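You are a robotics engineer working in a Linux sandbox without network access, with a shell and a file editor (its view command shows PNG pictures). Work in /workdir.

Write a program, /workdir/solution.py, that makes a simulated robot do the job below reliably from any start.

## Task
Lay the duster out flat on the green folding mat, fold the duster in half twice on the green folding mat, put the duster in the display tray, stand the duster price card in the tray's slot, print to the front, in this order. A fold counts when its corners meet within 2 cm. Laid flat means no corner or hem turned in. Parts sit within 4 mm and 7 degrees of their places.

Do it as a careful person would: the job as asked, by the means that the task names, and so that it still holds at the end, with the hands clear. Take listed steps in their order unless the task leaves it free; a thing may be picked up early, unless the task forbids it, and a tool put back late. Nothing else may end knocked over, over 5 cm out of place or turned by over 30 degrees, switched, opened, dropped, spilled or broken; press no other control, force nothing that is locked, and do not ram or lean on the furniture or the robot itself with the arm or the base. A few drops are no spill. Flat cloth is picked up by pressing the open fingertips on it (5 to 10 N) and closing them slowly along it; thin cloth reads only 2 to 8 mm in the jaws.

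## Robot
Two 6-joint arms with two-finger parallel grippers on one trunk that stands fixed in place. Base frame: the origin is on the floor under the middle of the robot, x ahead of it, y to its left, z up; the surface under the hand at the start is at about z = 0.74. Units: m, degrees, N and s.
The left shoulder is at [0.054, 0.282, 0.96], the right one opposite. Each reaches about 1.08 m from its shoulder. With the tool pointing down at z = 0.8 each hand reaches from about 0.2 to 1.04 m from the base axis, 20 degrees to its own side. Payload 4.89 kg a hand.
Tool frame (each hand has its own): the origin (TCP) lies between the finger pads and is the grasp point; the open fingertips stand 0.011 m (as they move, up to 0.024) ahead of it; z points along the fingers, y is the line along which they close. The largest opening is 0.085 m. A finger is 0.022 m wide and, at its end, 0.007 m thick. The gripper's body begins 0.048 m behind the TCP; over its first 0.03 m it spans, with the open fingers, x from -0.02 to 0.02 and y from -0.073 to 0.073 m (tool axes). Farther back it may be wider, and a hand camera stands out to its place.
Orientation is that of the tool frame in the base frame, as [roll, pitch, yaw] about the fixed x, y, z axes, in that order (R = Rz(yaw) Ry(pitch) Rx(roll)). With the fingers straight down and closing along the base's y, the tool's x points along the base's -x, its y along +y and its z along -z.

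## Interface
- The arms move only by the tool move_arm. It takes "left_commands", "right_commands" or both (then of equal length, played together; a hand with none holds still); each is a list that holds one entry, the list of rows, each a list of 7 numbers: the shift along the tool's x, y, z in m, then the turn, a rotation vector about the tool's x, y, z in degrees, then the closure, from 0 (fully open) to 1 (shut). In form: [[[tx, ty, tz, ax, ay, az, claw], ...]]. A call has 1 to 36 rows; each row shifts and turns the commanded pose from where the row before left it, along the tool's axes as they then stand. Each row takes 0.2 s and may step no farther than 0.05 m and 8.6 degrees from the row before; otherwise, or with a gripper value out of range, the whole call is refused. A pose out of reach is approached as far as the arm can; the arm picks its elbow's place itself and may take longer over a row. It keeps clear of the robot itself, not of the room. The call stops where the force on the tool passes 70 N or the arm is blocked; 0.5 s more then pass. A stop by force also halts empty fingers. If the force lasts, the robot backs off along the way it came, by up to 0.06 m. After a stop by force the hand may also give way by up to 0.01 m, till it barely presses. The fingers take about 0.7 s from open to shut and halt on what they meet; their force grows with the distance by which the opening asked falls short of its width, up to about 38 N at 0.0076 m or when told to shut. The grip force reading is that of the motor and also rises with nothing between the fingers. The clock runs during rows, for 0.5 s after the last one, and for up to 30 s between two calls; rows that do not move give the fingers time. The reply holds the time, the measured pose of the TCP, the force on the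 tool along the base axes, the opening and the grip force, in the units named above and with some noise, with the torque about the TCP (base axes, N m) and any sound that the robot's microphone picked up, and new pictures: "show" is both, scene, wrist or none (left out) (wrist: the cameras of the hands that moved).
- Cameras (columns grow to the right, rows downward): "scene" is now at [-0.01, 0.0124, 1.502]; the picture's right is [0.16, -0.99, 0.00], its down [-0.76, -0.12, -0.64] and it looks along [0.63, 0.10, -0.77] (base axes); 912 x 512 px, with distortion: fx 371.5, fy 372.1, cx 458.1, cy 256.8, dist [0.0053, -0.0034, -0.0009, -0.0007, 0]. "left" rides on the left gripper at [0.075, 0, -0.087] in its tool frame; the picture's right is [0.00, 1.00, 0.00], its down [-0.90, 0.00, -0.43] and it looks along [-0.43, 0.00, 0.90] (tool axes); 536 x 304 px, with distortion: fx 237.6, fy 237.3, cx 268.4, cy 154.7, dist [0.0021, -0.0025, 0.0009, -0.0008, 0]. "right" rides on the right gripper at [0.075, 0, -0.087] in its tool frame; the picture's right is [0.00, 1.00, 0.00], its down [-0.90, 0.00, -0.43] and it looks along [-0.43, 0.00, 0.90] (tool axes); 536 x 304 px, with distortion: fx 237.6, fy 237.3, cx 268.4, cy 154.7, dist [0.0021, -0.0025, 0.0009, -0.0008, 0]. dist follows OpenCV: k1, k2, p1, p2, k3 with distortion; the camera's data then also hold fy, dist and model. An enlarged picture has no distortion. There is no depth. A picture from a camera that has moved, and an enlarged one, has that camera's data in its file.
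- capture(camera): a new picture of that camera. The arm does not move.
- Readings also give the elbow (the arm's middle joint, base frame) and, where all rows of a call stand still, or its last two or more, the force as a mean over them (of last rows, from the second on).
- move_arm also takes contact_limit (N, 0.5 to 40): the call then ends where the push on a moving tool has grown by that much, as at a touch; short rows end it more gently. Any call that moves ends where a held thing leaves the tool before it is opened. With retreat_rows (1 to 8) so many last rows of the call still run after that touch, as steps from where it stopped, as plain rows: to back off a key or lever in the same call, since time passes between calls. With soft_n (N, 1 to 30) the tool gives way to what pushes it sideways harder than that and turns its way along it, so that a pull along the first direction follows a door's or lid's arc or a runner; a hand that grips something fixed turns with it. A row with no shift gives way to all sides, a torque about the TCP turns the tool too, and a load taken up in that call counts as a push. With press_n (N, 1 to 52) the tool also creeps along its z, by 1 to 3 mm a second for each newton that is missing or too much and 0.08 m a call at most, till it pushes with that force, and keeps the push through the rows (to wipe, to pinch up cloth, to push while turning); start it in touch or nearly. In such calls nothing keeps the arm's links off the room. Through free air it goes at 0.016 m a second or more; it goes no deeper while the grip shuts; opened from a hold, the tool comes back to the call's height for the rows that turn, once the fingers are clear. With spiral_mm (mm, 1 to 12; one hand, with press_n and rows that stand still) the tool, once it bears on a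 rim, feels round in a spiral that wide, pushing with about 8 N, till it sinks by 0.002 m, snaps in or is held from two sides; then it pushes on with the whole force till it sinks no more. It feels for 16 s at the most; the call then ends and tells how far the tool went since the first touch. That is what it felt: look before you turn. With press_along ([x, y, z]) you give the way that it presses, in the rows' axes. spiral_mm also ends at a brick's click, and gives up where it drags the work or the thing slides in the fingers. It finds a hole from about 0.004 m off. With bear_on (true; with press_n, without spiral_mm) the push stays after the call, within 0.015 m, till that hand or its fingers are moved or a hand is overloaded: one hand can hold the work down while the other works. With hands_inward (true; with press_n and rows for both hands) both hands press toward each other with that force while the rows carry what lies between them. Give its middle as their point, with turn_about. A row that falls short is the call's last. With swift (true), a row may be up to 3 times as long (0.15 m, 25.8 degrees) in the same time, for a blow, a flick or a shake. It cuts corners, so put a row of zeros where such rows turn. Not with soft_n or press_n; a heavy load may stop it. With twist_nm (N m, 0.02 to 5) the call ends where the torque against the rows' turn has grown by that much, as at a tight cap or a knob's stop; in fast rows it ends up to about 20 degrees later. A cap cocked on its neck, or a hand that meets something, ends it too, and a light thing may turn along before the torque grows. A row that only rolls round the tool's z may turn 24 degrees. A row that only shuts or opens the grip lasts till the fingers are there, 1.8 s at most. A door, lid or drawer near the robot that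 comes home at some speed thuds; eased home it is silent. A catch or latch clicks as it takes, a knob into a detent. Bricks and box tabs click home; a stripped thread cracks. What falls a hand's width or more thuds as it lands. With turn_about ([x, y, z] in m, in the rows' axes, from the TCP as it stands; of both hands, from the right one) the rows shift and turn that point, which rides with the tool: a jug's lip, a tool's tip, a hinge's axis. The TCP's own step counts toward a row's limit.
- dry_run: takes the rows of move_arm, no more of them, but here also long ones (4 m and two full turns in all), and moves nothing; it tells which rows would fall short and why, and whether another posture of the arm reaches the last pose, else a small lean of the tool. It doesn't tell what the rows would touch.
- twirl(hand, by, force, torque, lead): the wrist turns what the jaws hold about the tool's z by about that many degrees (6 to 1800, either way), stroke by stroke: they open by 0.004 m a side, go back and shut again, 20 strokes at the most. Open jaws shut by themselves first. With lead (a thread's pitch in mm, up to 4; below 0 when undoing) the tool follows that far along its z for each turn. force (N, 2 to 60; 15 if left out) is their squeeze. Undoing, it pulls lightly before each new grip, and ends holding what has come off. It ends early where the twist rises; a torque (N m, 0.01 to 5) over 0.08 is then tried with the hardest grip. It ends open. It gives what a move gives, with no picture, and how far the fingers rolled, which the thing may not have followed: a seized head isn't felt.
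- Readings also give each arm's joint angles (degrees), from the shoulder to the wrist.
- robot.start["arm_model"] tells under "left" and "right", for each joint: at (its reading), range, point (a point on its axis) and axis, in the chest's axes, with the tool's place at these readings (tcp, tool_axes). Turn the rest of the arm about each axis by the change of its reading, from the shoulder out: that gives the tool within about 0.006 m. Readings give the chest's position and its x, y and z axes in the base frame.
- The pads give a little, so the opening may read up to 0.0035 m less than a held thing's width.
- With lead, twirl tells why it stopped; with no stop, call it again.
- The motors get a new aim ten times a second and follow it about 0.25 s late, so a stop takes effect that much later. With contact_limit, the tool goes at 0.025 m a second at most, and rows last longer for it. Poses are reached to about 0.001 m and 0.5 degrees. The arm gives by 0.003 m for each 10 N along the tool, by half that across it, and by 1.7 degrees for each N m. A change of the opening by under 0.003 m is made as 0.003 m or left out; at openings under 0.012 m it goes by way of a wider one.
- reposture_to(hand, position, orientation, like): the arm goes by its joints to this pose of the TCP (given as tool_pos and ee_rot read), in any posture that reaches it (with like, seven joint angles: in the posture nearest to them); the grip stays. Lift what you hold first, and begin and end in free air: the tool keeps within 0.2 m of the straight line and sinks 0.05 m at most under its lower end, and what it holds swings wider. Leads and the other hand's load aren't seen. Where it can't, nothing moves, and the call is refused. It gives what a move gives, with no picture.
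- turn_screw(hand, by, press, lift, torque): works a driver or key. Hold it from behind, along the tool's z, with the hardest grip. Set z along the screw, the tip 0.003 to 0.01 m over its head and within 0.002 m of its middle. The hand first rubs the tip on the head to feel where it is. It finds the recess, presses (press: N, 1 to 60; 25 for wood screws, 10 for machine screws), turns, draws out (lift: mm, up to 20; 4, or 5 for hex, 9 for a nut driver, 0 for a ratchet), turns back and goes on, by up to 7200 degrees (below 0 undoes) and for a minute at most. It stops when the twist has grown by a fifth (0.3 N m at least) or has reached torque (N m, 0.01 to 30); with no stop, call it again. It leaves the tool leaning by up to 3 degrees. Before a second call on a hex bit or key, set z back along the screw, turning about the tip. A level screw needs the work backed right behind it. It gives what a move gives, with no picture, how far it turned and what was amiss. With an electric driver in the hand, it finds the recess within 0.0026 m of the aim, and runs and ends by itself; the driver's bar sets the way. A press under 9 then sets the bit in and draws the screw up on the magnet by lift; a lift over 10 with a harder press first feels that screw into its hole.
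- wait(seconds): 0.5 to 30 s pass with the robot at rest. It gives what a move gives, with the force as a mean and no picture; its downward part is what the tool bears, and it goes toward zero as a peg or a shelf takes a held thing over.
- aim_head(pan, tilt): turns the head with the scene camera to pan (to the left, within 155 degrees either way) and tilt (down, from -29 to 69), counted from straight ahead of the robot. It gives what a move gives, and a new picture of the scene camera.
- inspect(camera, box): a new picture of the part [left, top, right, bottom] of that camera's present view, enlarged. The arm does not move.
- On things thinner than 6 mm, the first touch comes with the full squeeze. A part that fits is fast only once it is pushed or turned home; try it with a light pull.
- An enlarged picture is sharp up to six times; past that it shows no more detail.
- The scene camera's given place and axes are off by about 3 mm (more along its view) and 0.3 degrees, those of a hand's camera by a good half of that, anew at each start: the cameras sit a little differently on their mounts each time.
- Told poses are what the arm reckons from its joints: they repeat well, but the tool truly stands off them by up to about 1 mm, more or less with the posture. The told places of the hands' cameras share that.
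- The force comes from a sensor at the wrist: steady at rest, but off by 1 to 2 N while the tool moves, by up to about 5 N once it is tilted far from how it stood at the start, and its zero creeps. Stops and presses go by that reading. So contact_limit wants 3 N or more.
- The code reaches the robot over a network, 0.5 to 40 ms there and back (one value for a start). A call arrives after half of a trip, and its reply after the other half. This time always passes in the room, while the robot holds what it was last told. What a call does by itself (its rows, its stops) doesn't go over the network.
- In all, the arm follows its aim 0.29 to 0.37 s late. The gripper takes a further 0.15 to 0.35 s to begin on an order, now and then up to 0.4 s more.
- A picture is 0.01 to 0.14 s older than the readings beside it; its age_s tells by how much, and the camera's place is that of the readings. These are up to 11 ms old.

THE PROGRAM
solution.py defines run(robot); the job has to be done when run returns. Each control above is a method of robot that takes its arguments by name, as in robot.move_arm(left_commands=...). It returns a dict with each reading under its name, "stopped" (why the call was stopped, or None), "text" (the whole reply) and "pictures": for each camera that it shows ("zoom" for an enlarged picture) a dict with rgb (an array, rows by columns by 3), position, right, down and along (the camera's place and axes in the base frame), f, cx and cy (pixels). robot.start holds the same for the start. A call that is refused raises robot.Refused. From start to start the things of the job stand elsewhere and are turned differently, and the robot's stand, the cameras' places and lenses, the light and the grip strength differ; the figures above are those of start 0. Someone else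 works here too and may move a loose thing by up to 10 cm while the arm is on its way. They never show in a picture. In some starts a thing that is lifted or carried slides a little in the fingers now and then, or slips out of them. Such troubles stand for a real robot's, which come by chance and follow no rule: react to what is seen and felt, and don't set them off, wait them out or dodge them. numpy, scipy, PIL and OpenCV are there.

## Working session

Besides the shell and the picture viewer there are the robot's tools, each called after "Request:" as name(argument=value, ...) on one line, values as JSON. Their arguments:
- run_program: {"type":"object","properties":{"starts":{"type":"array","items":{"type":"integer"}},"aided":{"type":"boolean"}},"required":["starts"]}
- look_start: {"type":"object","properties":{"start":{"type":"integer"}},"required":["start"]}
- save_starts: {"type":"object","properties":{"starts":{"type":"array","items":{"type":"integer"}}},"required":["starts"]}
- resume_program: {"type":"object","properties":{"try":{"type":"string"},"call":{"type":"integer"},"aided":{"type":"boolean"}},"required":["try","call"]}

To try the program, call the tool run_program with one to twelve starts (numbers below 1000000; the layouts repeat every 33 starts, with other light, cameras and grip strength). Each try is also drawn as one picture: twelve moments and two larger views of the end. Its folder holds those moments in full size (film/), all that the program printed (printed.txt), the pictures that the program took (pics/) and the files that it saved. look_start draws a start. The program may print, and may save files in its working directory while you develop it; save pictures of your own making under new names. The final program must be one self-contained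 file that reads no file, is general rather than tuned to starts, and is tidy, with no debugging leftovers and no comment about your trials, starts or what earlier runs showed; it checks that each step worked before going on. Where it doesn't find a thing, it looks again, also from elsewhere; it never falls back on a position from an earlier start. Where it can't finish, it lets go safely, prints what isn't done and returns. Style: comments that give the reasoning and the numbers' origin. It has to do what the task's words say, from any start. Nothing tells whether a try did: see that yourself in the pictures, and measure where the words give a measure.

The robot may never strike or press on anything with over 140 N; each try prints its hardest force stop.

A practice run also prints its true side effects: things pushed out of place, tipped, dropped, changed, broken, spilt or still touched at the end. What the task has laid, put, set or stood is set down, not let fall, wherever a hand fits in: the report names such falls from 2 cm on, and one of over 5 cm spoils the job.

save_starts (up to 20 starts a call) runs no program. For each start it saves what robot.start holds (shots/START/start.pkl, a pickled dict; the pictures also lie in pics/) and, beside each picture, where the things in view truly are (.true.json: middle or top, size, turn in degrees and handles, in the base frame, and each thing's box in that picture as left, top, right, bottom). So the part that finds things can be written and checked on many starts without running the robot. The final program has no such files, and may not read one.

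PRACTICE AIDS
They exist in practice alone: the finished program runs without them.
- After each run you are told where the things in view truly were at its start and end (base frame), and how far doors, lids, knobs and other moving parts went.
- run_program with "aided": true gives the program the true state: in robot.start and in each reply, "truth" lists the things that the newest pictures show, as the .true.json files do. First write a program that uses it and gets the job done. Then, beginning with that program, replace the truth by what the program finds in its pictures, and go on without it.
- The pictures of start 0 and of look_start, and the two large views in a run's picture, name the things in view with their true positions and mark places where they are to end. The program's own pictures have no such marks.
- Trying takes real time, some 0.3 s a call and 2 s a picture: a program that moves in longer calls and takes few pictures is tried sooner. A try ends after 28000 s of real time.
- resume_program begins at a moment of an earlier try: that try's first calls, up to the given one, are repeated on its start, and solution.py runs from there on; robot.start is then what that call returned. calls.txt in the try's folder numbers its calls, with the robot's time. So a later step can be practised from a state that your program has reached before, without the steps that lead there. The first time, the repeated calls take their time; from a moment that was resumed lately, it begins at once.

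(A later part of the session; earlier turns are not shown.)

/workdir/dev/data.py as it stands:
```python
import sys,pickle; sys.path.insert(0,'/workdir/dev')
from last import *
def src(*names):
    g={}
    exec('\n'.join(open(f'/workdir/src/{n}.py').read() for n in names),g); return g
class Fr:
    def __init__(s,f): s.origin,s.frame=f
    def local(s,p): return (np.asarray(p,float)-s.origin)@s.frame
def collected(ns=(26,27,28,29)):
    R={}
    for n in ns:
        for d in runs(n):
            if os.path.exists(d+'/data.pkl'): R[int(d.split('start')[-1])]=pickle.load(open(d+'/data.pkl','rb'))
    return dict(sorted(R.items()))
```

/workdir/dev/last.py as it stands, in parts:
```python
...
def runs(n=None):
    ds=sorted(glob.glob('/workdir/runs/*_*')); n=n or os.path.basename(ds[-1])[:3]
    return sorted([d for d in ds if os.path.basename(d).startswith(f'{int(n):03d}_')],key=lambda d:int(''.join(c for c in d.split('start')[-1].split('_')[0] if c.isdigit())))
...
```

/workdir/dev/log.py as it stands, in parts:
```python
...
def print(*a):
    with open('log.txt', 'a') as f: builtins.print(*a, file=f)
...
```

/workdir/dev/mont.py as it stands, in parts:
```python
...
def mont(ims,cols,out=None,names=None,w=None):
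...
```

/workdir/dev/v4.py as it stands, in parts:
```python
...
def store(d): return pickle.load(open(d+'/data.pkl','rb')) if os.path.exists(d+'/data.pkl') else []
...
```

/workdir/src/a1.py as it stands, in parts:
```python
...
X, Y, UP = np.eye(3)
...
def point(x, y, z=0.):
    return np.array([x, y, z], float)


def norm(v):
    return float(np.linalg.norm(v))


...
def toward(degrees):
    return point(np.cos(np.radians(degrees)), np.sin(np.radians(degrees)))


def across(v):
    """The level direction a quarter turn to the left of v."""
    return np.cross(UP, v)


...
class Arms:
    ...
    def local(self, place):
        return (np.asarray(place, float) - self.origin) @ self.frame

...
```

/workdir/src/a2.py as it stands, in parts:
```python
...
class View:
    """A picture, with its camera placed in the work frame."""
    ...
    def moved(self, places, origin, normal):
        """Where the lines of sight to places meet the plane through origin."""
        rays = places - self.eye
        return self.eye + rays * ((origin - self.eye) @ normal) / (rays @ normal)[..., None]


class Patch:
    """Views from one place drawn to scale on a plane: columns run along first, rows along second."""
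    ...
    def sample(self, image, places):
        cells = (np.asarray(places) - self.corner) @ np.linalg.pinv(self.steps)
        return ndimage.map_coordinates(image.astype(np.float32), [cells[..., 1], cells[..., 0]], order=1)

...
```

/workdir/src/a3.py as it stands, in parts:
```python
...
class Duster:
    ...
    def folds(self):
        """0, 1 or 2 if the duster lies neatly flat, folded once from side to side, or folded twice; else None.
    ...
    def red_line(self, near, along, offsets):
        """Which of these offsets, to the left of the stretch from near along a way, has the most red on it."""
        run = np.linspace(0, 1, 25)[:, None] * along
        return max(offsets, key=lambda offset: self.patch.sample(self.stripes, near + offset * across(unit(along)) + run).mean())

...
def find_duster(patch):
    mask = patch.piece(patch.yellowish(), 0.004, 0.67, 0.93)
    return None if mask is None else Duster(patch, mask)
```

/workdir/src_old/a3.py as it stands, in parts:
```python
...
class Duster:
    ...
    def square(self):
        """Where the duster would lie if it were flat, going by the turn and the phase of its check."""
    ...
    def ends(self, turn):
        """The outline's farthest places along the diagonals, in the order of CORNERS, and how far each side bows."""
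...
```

View /workdir/runs/043_start13/film.png

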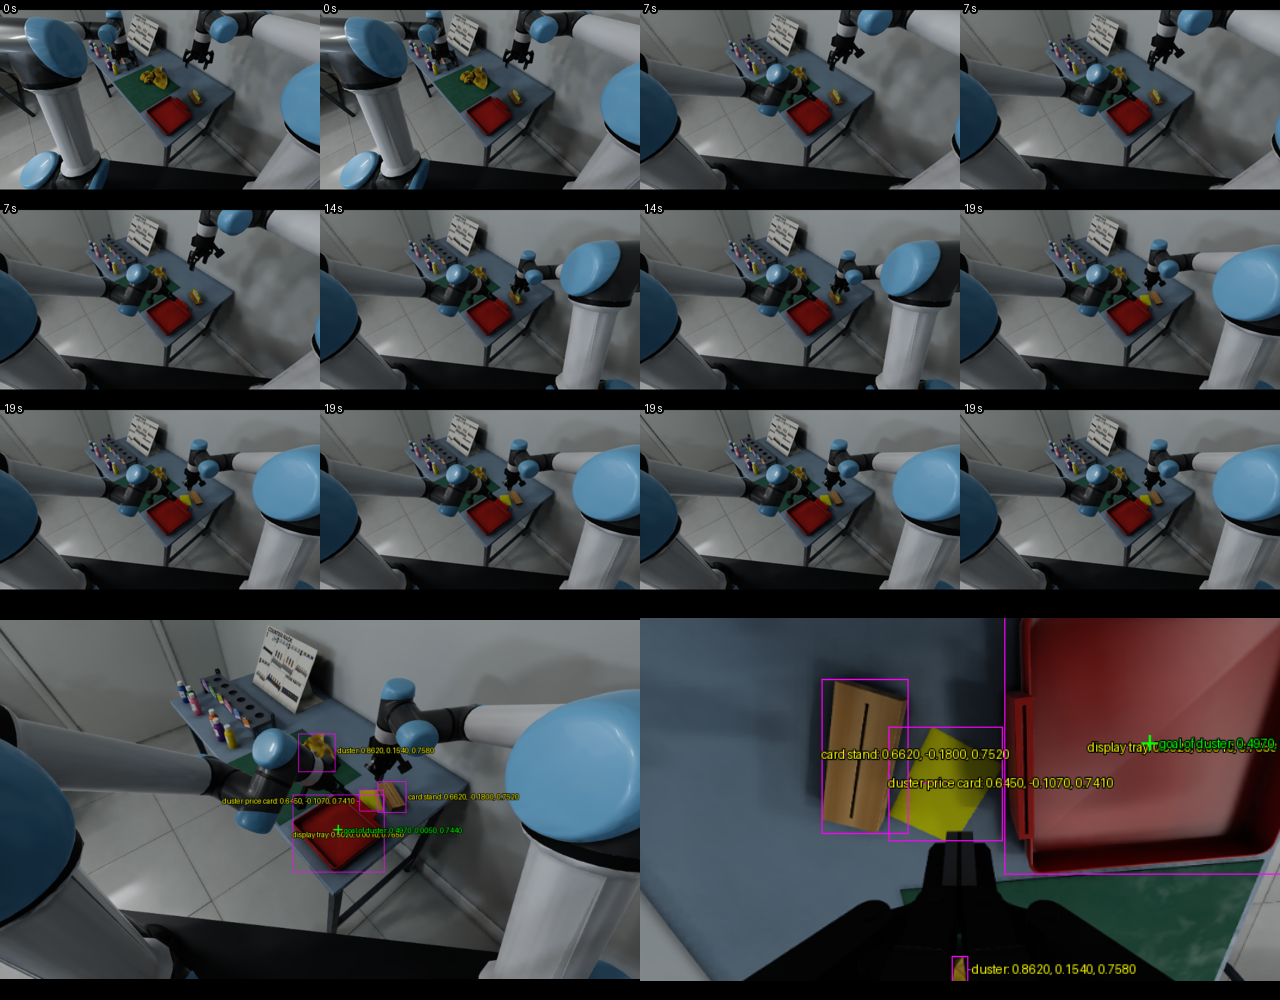

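```bash
cd /workdir; for d in runs/026_start6 runs/027_start13 runs/028_start24 runs/029_start13 runs/029_start6 runs/032_start13; do echo == $d $(wc -l < $d/calls.txt); grep -n -A6 '^def run' $d/solution.py | head -8 | cut -c1-150; cat $d/log.txt $d/printed.txt 2>/dev/null | tail -n 6 | cut -c1-200; done; ls runs | sed 's/_start.*//' | uniq -c | awk '$1>1' | tr '\n' ' '
```

```text
== runs/026_start6 34
338:def run(robot):
339-    s=Col(robot); s.data={}; T=truth(robot.start); m=T['green folding mat']; s.origin=np.array(m['top']); s.frame=Rotation.from_euler('z',m['yaw']
340-    s.data['frame']=(s.origin,s.frame); t0=time.time()
341-    try: go(s,T,m)
342-    except Setback as e: print('SETBACK',e)
343-    pickle.dump(s.data,open('data.pkl','wb')); print('t',s.now['t'],round(time.time()-t0))
344-def go(s,T,m):
slot6 (306, 536, 3) 36.8
  MISS 0.02 ['right']
tap -1.8 0.0054 [-2.8284  9.5822 -5.4   ] 178.9996509334407 [-0.495  -0.3536 -0.2   ]
end (306, 536, 3) 42.1
{'name': 'duster price card', 'centre': [0.596, -0.122, 0.741], 'size': [0.098, 0.001, 0.072], 'yaw': -134.0, 'tilt': 90, 'foot_top_z': [0.74, 0.741]}
t 42.1 69
== runs/027_start13 18
340:def run(robot):
341-    s=Col(robot); s.data={}; T=truth(robot.start); m=T['green folding mat']; s.origin=np.array(m['top']); s.frame=Rotation.from_euler('z',m['yaw']
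342-    s.data['frame']=(s.origin,s.frame); t0=time.time()
343-    try: go(s,T,m)
344-    except Exception as e: print('SETBACK',repr(e))
345-    pickle.dump(s.data,open('data.pkl','wb')); print('t',s.now['t'],round(time.time()-t0))
346-def go(s,T,m):
face (306, 536, 3) 19.5
slot0 (306, 536, 3) 19.5
tap 0 0.0227 [  0.       0.5312 -22.7   ] 179.99973819994764 [-0.2828  0.1414  0.3   ]
end (306, 536, 3) 25.1
{'name': 'duster price card', 'centre': [0.662, -0.181, 0.782], 'size': [0.098, 0.001, 0.072], 'yaw': -158.0, 'tilt': 2, 'foot_top_z': [0.746, 0.818]}
t 25.1 46
== runs/028_start24 18
340:def run(robot):
341-    s=Col(robot); s.data={}; T=truth(robot.start); m=T['green folding mat']; s.origin=np.array(m['top']); s.frame=Rotation.from_euler('z',m['yaw']
342-    s.data['frame']=(s.origin,s.frame); t0=time.time()
343-    try: go(s,T,m)
344-    except Exception as e: print('SETBACK',repr(e))
345-    pickle.dump(s.data,open('data.pkl','wb')); print('t',s.now['t'],round(time.time()-t0))
346-def go(s,T,m):
face (306, 536, 3) 19.7
slot0 (306, 536, 3) 19.7
tap 0 0.0219 [  0.2121   0.0362 -21.9   ] 179.9 [ 0.5657 -0.5657  0.1   ]
end (306, 536, 3) 25.6
{'name': 'duster price card', 'centre': [0.643, -0.083, 0.741], 'size': [0.098, 0.001, 0.072], 'yaw': -118.0, 'tilt': 90, 'foot_top_z': [0.74, 0.741]}
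t 25.6 45
== runs/029_start13 58
757:def run(robot):
758-    s = Job(Spy(robot)); k = int(round(robot.start['left_tool_pos'][0] * 1e4)) % 2
759-    try:
760-        s.find_work(); d = s.survey()
761-        s.lay(d, d.handles(), k == 0); d = s.survey()
762-        s.lay(d, ends_at(d, -1), False); d = s.survey()
763-        s.lay(d, ends_at(d, 1), k == 1); d = s.survey()
  offset [1 2] 0.001
  offset [-2  0] 0.004
 squeeze [0.0015, 0.0031]
 taut 0.3 0.275:0.0 0.287:0.8 0.291:1.2 0.293:2.8
SURVEY 19 call 58 t 125.5 area 0.859 open 0.86 top 0.034 [-129 -139    1] [ 169 -148    1] [149 152  16] [-140  139    2] [278 298 301 290]
END t 125.5 real 425
== runs/029_start6 53
757:def run(robot):
758-    s = Job(Spy(robot)); k = int(round(robot.start['left_tool_pos'][0] * 1e4)) % 2
759-    try:
760-        s.find_work(); d = s.survey()
761-        s.lay(d, d.handles(), k == 0); d = s.survey()
762-        s.lay(d, ends_at(d, -1), False); d = s.survey()
763-        s.lay(d, ends_at(d, 1), k == 1); d = s.survey()
    ~~~~~~~~~~^^^^^^^^^^^^^^^^^^^^^^^^^^^^^^^^^^^^^^^^^^^^^^^^^^^^^^^^^^^^^^^^^^^^^^^^^^^^^^^^^^^^^^
  File "solution.py", line 667, in carry
    raise Setback('the duster slipped from the fingers')
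<run_path>.Setback: the duster slipped from the fingers

END t 115.9 real 409
== runs/032_start13 45
838:def run(robot):
839-    s = Layer(Spy(robot))
840-    try:
841-        s.find_work(); d = s.survey(); go(s, d)
842-    except Exception as e:
843-        print('FAIL', traceback.format_exc()[-300:])
844-    finish(s)
 taut 0.2 0.284:1.0 0.286:1.7 0.290:3.3
SURVEY 14 call 37 t 76.2 area 0.794 open 0.82 top 0.016 [-132 -215  -71] [ 164 -208  -61] [171  45   1] [-142   35    6] [262 297 260 313]
 rate [  15. -114.] 2.0 sides [300. 252. 313. 251.] diag [398, 394] bows [4. 3. 5. 5.] miss [64. 60.  7.  6.]
SURVEY 17 call 45 t 92.3 area 1.006 open 1.0 top 0.008 [-136 -183    1] [ 178 -158    1] [156 159   1] [-158  133    1] [317 316 318 315]
 rate [ 11. -12.] 4.0 sides [315. 316. 314. 316.] diag [448, 444] bows [2. 2. 3. 2.] miss [2. 2. 3. 3.]
END t 92.3 real 367
      3 008      12 010      12 011      12 012      12 013      12 014       8 015      12 016       3 017      12 018      12 019      12 022       8 023      12 024      12 025      11 026      12 027      12 028      12 029       8 030       8 031      12 032      12 043      12 044      12 045      12 046      12 047      12 048      12 049      12 050      12 051 
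```

```bash
cd /workdir; cat dev/v2.py | head -30; cat > dev/d2.py <<'E'
from v4 import *
def twice():
    out=[]
    for n in (48,49,50,51,52,53,54,55):
      for d in runs(str(n)):
        S=store(d)
        for k,e in enumerate(S):
            if e['tag'] not in('survey0','tray'): continue
            F=Fr(e['frame']); tray=e['tag']=='tray'
            v=[View(e['pic'],F)]+([] if tray else [View(S[k+1]['pic'],F)])
            t=(e if tray else S[k+1])['truth'].get('duster')
            if not t: continue
            o=F.local(t['own_corners']); D=np.linalg.norm(o[:,None]-o,axis=-1)
            if D.max()<0.07 and 0.2<t['lies_open']<0.3: out.append((f"{n}/{d.split('start')[-1]}/{k}{'T' if tray else ''}",v,o,D.max(),tray))
    return out
if __name__=='__main__':
    Q=sorted(twice(),key=lambda q:-q[3]); print(len(Q),[int(q[3]*1000) for q in Q]); a,b=int(sys.argv[1]),int(sys.argv[2]); ims=[];nm=[]
    for name,v,o,g,tray in Q[a:b]:
        c=o.mean(0); P=Patch(v,point(c[0]+0.035,c[1]-0.035,0.008),0.062,0.0008,X,-Y); im=np.ascontiguousarray(np.clip(P.rgb[...,::-1]*190/np.percentile(P.r,95),0,255).astype(np.uint8))
        px=lambda q:tuple(int(round(x)) for x in (q-P.corner)@np.linalg.pinv(P.steps))
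        for r,p in enumerate(o[np.argsort(o[:,2])]): cv2.circle(im,px(v[0].moved(p,0.008*UP,UP)),2,[(255,0,0),(255,255,0),(255,0,255),(0,0,0)][r],1)
        ims.append(im); nm.append(f'{name} {g*1000:.0f}')
    mont(ims,10,'/workdir/view/v.png',nm)
E
python3 dev/d2.py 0 60
```

```text
from data import *
globals().update(src('a1','a2','a2b','a3'))
def draw(d,v,t=None,F=None,half=(0.165,0.13),c=None,pitch=0.001):
    c=d.middle if c is None else c
    P=Patch(v,point(c[0],c[1],0.002),half,pitch,X,-Y); im=np.ascontiguousarray(np.clip(P.rgb[...,::-1]*1.3,0,255).astype(np.uint8))
    px=lambda q:tuple(int(round(x)) for x in (q-P.corner)@np.linalg.pinv(P.steps))
    for q in d.rim[::2]: cv2.circle(im,px(q),0,(255,255,255),1)
    for k in d.corners(): cv2.putText(im,'%d'%(k.merit*100),px(k.at),0,0.4,(255,255,255),1); cv2.circle(im,px(k.at),2,(255,255,0),-1)
    a,b=d.handles(); cv2.line(im,px(a.at),px(b.at),(255,0,255),1)
    if t:
        for k,p in enumerate(F.local(t['own_corners'])): cv2.circle(im,px(v[0].moved(p,0.002*UP,UP)),5,(255,0,0) if p[2]<0.006 else (0,0,255),1)
    return im
if __name__=='__main__':
    ims=[];nm=[]
    for s,D in collected().items():
        F=Fr(D['frame']); v=[View(D['surveyzoom']['pic'],F)]; t=D['survey']['truth'].get('duster') or D['surveyzoom']['truth']['duster']
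        d=find_duster(Patch(v,point(0,0.03,0.002),0.28)); ims.append(draw(d,v,t,F)); nm.append(str(s))
    mont(ims[:16],4,'/workdir/view/v.png',nm[:16]); mont(ims[16:],4,'/workdir/view/v2.png',nm[16:])
83 [67, 59, 57, 51, 50, 47, 44, 44, 44, 43, 42, 42, 40, 34, 34, 32, 32, 32, 29, 29, 28, 26, 25, 25, 25, 25, 25, 25, 25, 20, 20, 19, 19, 18, 18, 18, 18, 18, 17, 17, 17, 16, 16, 16, 16, 16, 16, 16, 16, 15, 15, 15, 15, 14, 14, 14, 14, 14, 14, 14, 13, 13, 13, 13, 13, 13, 13, 13, 13, 13, 12, 11, 11, 11, 10, 10, 10, 10, 10, 9, 9, 8, 6]
```

View /workdir/view/v.png

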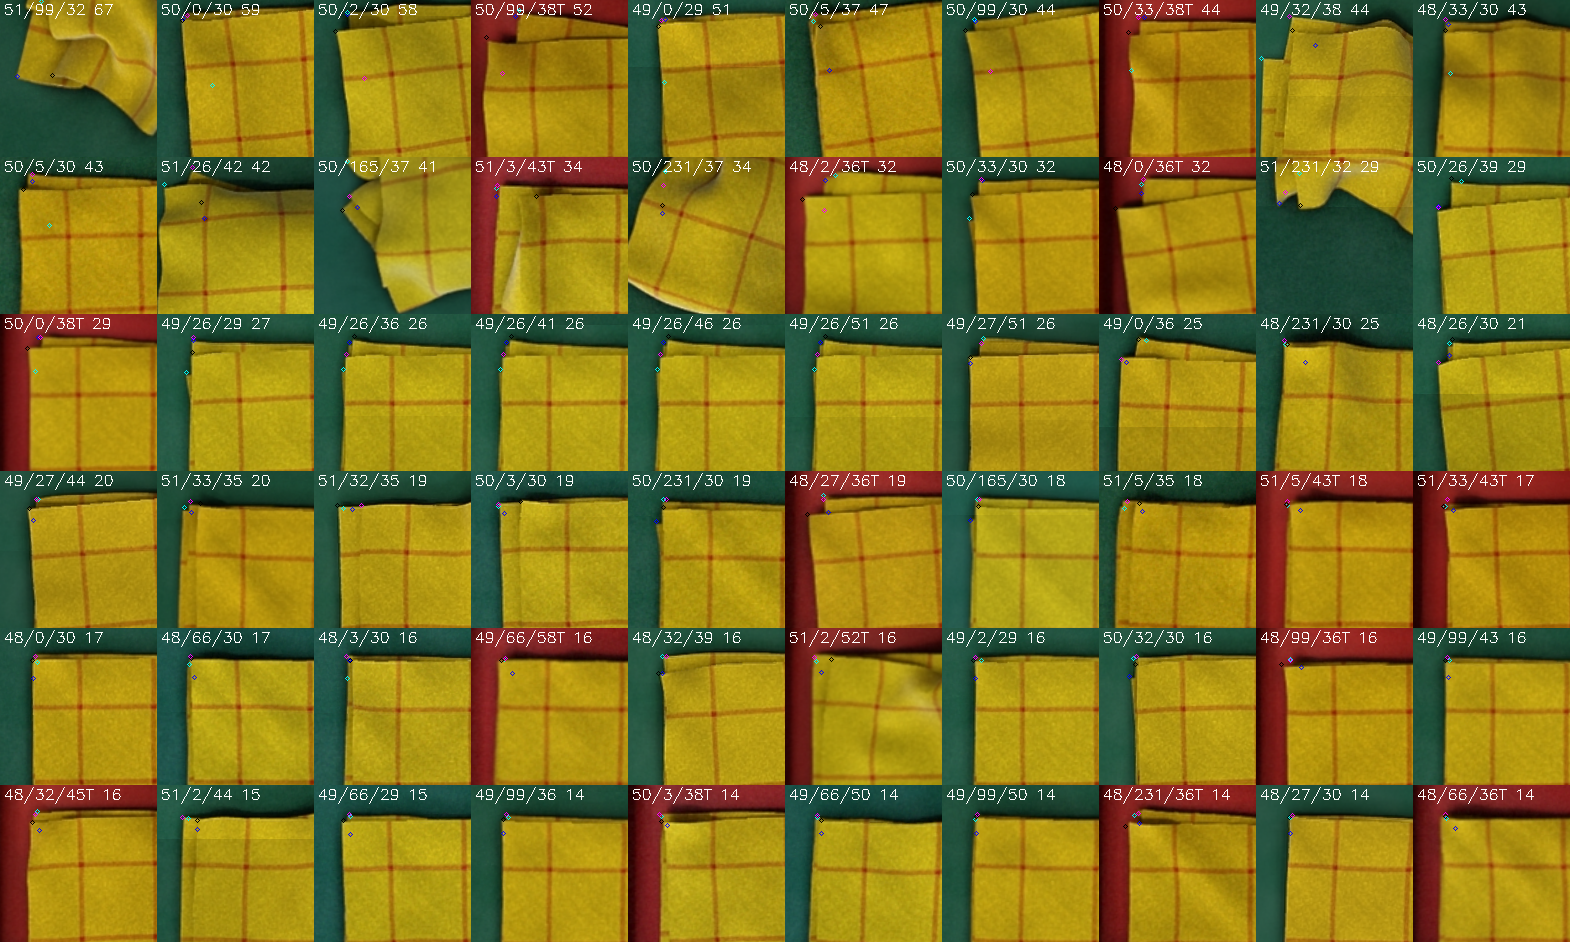

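```bash
cd /workdir; cat > dev/t20.py <<'E'
from v4 import *
import glob
for d in sorted(glob.glob('/workdir/runs/04[3-9]_*')+glob.glob('/workdir/runs/05*')):
    S=store(d)
    if not S: continue
    for n in ('display tray','card stand'):
        p=[np.array(e['truth'][n]['centre']) for e in S if n in e['truth']]
        if p and np.ptp(p,axis=0).max()>0.008: print(d[-12:],n,np.ptp(p,axis=0))
E
python3 dev/t20.py; tail -n 16 runs/051_start26/calls.txt | tr '\n' ' '; ls runs/051_start26/film; python3 - <<'E'
import cv2,glob,numpy as np
f=sorted(glob.glob('/workdir/runs/051_start26/film/*'))[-3:]+sorted(glob.glob('/workdir/runs/051_start231/film/*'))[-1:]
ims=[cv2.resize(cv2.imread(x),(640,360)) for x in f]
cv2.imwrite('/workdir/view/v.png',np.vstack([np.hstack(ims[:2]),np.hstack(ims[2:])]))
E
```

```text
s/050_start0 card stand [0.01  0.009 0.   ]
050_start165 card stand [0.011 0.009 0.   ]
050_start231 card stand [0.011 0.01  0.   ]
/050_start27 card stand [0.009 0.002 0.   ]
/050_start33 card stand [0.011 0.01  0.   ]
/050_start66 card stand [0.011 0.01  0.   ]
/050_start99 card stand [0.012 0.01  0.   ]
98 201.2 s move_arm 99 203.4 s move_arm 100 206.4 s move_arm 101 206.4 s capture 102 206.4 s capture 103 207.4 s move_arm 104 209.7 s move_arm 105 211.3 s move_arm 106 214.0 s move_arm 107 216.1 s move_arm 108 218.0 s move_arm 109 219.2 s move_arm 110 221.2 s move_arm 111 221.2 s inspect 112 221.5 s inspect 113 221.6 s inspect 00_0s.png
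01_20s.png
02_40s.png
03_58s.png
04_71s.png
05_84s.png
06_114s.png
07_132s.png
08_149s.png
09_172s.png
10_201s.png
11_222s.png
```

View /workdir/view/v.png

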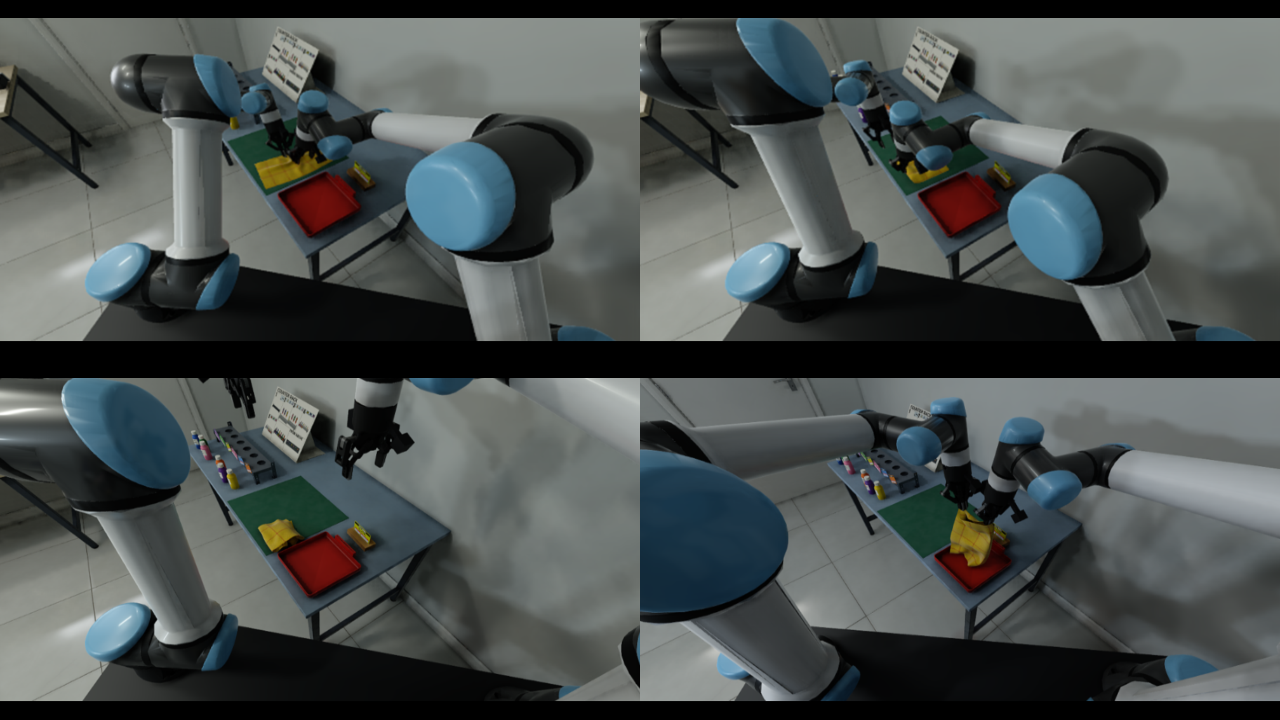

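```bash
cd /workdir/dev; cat > t21.py <<'E'
from d2 import *
Q=sorted(twice(),key=lambda q:-q[3])
for name,v,o,g,tray in Q:
    c=o.mean(0); d=find_duster(Patch(v,point(c[0]+0.08,c[1]-0.08,0.008),0.15))
    if d is None: continue
    a=toward(d.square.turn); b=across(a); C=d.ends[3]
    near=d.rim[np.linalg.norm(d.rim-C,axis=1)<0.06]
    C=a*np.percentile(near@a,5)+b*np.percentile(near@b,95)
    du=d.red_line(C-0.02*b,-0.05*b,np.linspace(0.025,0.075,51))-0.04
    dv=d.red_line(C+0.07*a,-0.05*a,np.linspace(0.025,0.075,51))-0.04
    g2=np.stack(np.meshgrid(np.arange(0.007,0.05,0.001),np.arange(0.007,0.05,0.001)),-1)
    R=d.patch.sample(d.patch.r+0.35*d.stripes*d.patch.r*0,C+(du+g2[...,:1])*a-(dv+g2[...,1:])*b); R=cv2.GaussianBlur(np.log(R+5),(0,0),1.5)
    gr=np.hypot(*np.gradient(R)); sides=np.linalg.norm(np.roll(d.ends,-1,0)-d.ends,axis=1)
    top=o[np.argmax(o[:,2])]; vis=np.hypot(top[0]-o[:,0].min(),o[:,1].max()-top[1])
    print(name.ljust(11),int(g*1000),'vis',int(vis*1000),'| %3d %3d %3d'%(du*1000,dv*1000,np.hypot(du,dv)*1000),'rough %2d'%(np.percentile(gr,95)*1000),(sides*1000).astype(int),(d.bows*1000).astype(int),d.folds())
E
python3 t21.py | tr -s ' ' | awk 'NR<=50 || NR%3==0'
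```

```text
51/99/32 67 vis 70 | 13 -12 18 rough 635 [115 160 155 103] [14 20 1 4] None
50/0/30 59 vis 7 | -1 3 3 rough 25 [145 154 153 157] [3 2 4 6] 2
50/2/30 57 vis 19 | -1 14 14 rough 22 [146 157 142 171] [ 2 4 5 10] None
50/99/38T 51 vis 21 | -1 18 18 rough 26 [152 157 150 154] [ 2 9 22 4] None
49/0/29 50 vis 6 | -1 2 2 rough 35 [147 150 152 159] [3 3 3 9] 2
50/5/37 47 vis 11 | -1 6 7 rough 25 [147 148 148 163] [3 3 2 5] 2
50/99/30 44 vis 10 | -1 3 4 rough 25 [148 158 151 159] [1 2 3 7] 2
50/33/38T 44 vis 7 | -1 5 6 rough 27 [151 156 145 166] [3 4 4 8] 2
49/32/38 44 vis 27 | 22 5 22 rough 21 [148 139 142 162] [ 9 8 13 18] None
48/33/30 43 vis 9 | -1 3 4 rough 28 [150 148 151 158] [5 3 7 7] 2
50/5/30 42 vis 14 | -1 9 9 rough 20 [146 154 150 168] [2 2 2 8] 2
51/26/42 42 vis 40 | -2 -3 4 rough 214 [159 135 147 122] [ 4 11 12 4] None
50/165/37 40 vis 40 | 25 2 25 rough 36 [154 75 159 129] [13 4 23 16] None
51/3/43T 34 vis 2 | -1 3 4 rough 30 [155 154 153 156] [4 2 3 1] 2
50/231/37 34 vis 28 | 11 -15 18 rough 366 [147 152 107 115] [12 13 12 9] None
48/2/36T 32 vis 19 | -1 17 17 rough 19 [146 152 167 146] [ 6 6 20 5] 2
50/33/30 32 vis 12 | 0 8 8 rough 21 [147 158 153 164] [2 2 4 9] 2
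48/0/36T 32 vis 23 | -2 17 17 rough 20 [146 152 175 140] [ 2 3 22 5] None
51/231/32 29 vis 32 | 10 5 11 rough 28 [124 114 153 78] [21 6 0 5] None
50/26/39 29 vis 10 | 1 17 17 rough 20 [151 159 140 175] [ 2 5 4 11] None
50/0/38T 28 vis 9 | -1 5 6 rough 19 [150 156 156 157] [ 1 5 10 5] 2
49/26/29 26 vis 12 | 1 6 7 rough 21 [157 148 150 155] [9 3 2 4] 2
49/26/36 25 vis 8 | -1 9 9 rough 20 [150 156 150 164] [2 3 2 7] 2
49/26/41 25 vis 8 | -1 9 9 rough 22 [149 154 150 165] [2 2 2 7] 2
49/26/46 25 vis 8 | -1 9 9 rough 22 [149 154 150 165] [2 2 2 7] 2
49/26/51 25 vis 8 | -1 9 9 rough 21 [149 156 150 164] [2 3 2 7] 2
49/27/51 25 vis 19 | 1 13 13 rough 18 [150 160 148 169] [ 2 2 3 10] 2
49/0/36 25 vis 13 | -1 13 13 rough 20 [149 160 143 171] [ 2 3 6 12] None
48/231/30 25 vis 4 | 0 3 3 rough 22 [156 150 147 154] [6 2 4 2] 2
48/26/30 20 vis 11 | -2 10 10 rough 27 [152 159 147 164] [1 4 3 9] 2
49/27/44 20 vis 12 | 1 8 8 rough 21 [149 159 153 161] [2 1 3 7] 2
51/33/35 19 vis 13 | 10 0 10 rough 23 [155 152 160 150] [4 2 5 4] 2
51/32/35 19 vis 0 | 13 -1 13 rough 21 [156 154 154 154] [5 6 4 2] 2
50/3/30 18 vis 17 | 13 0 13 rough 24 [154 149 156 150] [7 4 2 4] 2
50/231/30 18 vis 9 | 1 4 5 rough 23 [144 151 154 161] [2 2 3 7] 2
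48/27/36T 18 vis 14 | 0 9 9 rough 20 [150 154 168 150] [ 1 3 14 3] 2
50/165/30 18 vis 9 | 1 4 5 rough 21 [146 152 152 163] [2 2 3 6] 2
51/5/35 18 vis 12 | 9 0 9 rough 21 [155 150 154 155] [5 2 2 5] 2
51/5/43T 17 vis 4 | 2 -1 2 rough 21 [159 156 153 154] [4 3 2 2] 2
51/33/43T 17 vis 7 | 0 -1 1 rough 23 [157 156 154 157] [3 1 2 4] 2
48/0/30 17 vis 4 | -1 3 3 rough 19 [152 152 152 156] [3 2 3 4] 2
48/66/30 16 vis 2 | 1 -1 1 rough 20 [154 150 151 150] [5 2 1 3] 2
48/3/30 16 vis 6 | 2 2 2 rough 21 [157 150 155 151] [7 2 2 1] 2
49/66/58T 16 vis 2 | 0 -1 1 rough 18 [154 156 155 159] [3 3 1 3] 2
48/32/39 16 vis 15 | 0 9 9 rough 20 [152 156 149 163] [3 5 3 5] 2
51/2/52T 16 vis 15 | 12 0 12 rough 18 [158 154 148 156] [4 2 3 2] 2
49/2/29 16 vis 4 | -1 3 3 rough 20 [153 150 154 154] [4 3 4 5] 2
50/32/30 16 vis 8 | 0 3 3 rough 21 [150 152 152 160] [1 2 4 6] 2
48/99/36T 16 vis 3 | -1 -1 1 rough 22 [152 157 158 155] [2 5 3 4] 2
49/99/43 15 vis 4 | -1 2 2 rough 23 [153 151 154 155] [3 2 2 4] 2
48/32/45T 15 vis 8 | 3 3 4 rough 20 [155 152 148 164] [2 4 5 4] 2
49/99/36 14 vis 5 | -1 3 3 rough 22 [152 153 154 157] [1 1 3 5] 2
49/99/50 14 vis 3 | 0 0 0 rough 22 [153 150 154 154] [3 2 2 3] 2
48/66/36T 14 vis 2 | 0 -1 1 rough 20 [157 155 156 156] [5 2 2 2] 2
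49/66/43 13 vis 5 | -1 1 1 rough 22 [154 152 152 150] [7 2 2 2] 2
51/165/35 13 vis 8 | 4 -1 5 rough 20 [152 153 156 153] [4 1 2 4] 2
49/2/36 13 vis 2 | 2 -1 2 rough 19 [158 150 153 152] [4 1 1 3] 2
51/0/43T 11 vis 3 | 1 -1 2 rough 21 [158 156 153 155] [4 3 2 2] 2
51/32/43T 10 vis 6 | 2 -1 2 rough 21 [156 155 155 158] [3 3 2 2] 2
49/2/43 10 vis 3 | 2 0 2 rough 21 [154 152 154 153] [3 1 2 4] 2
51/26/35 9 vis 5 | 2 2 2 rough 22 [155 151 154 155] [4 1 3 1] 2
```

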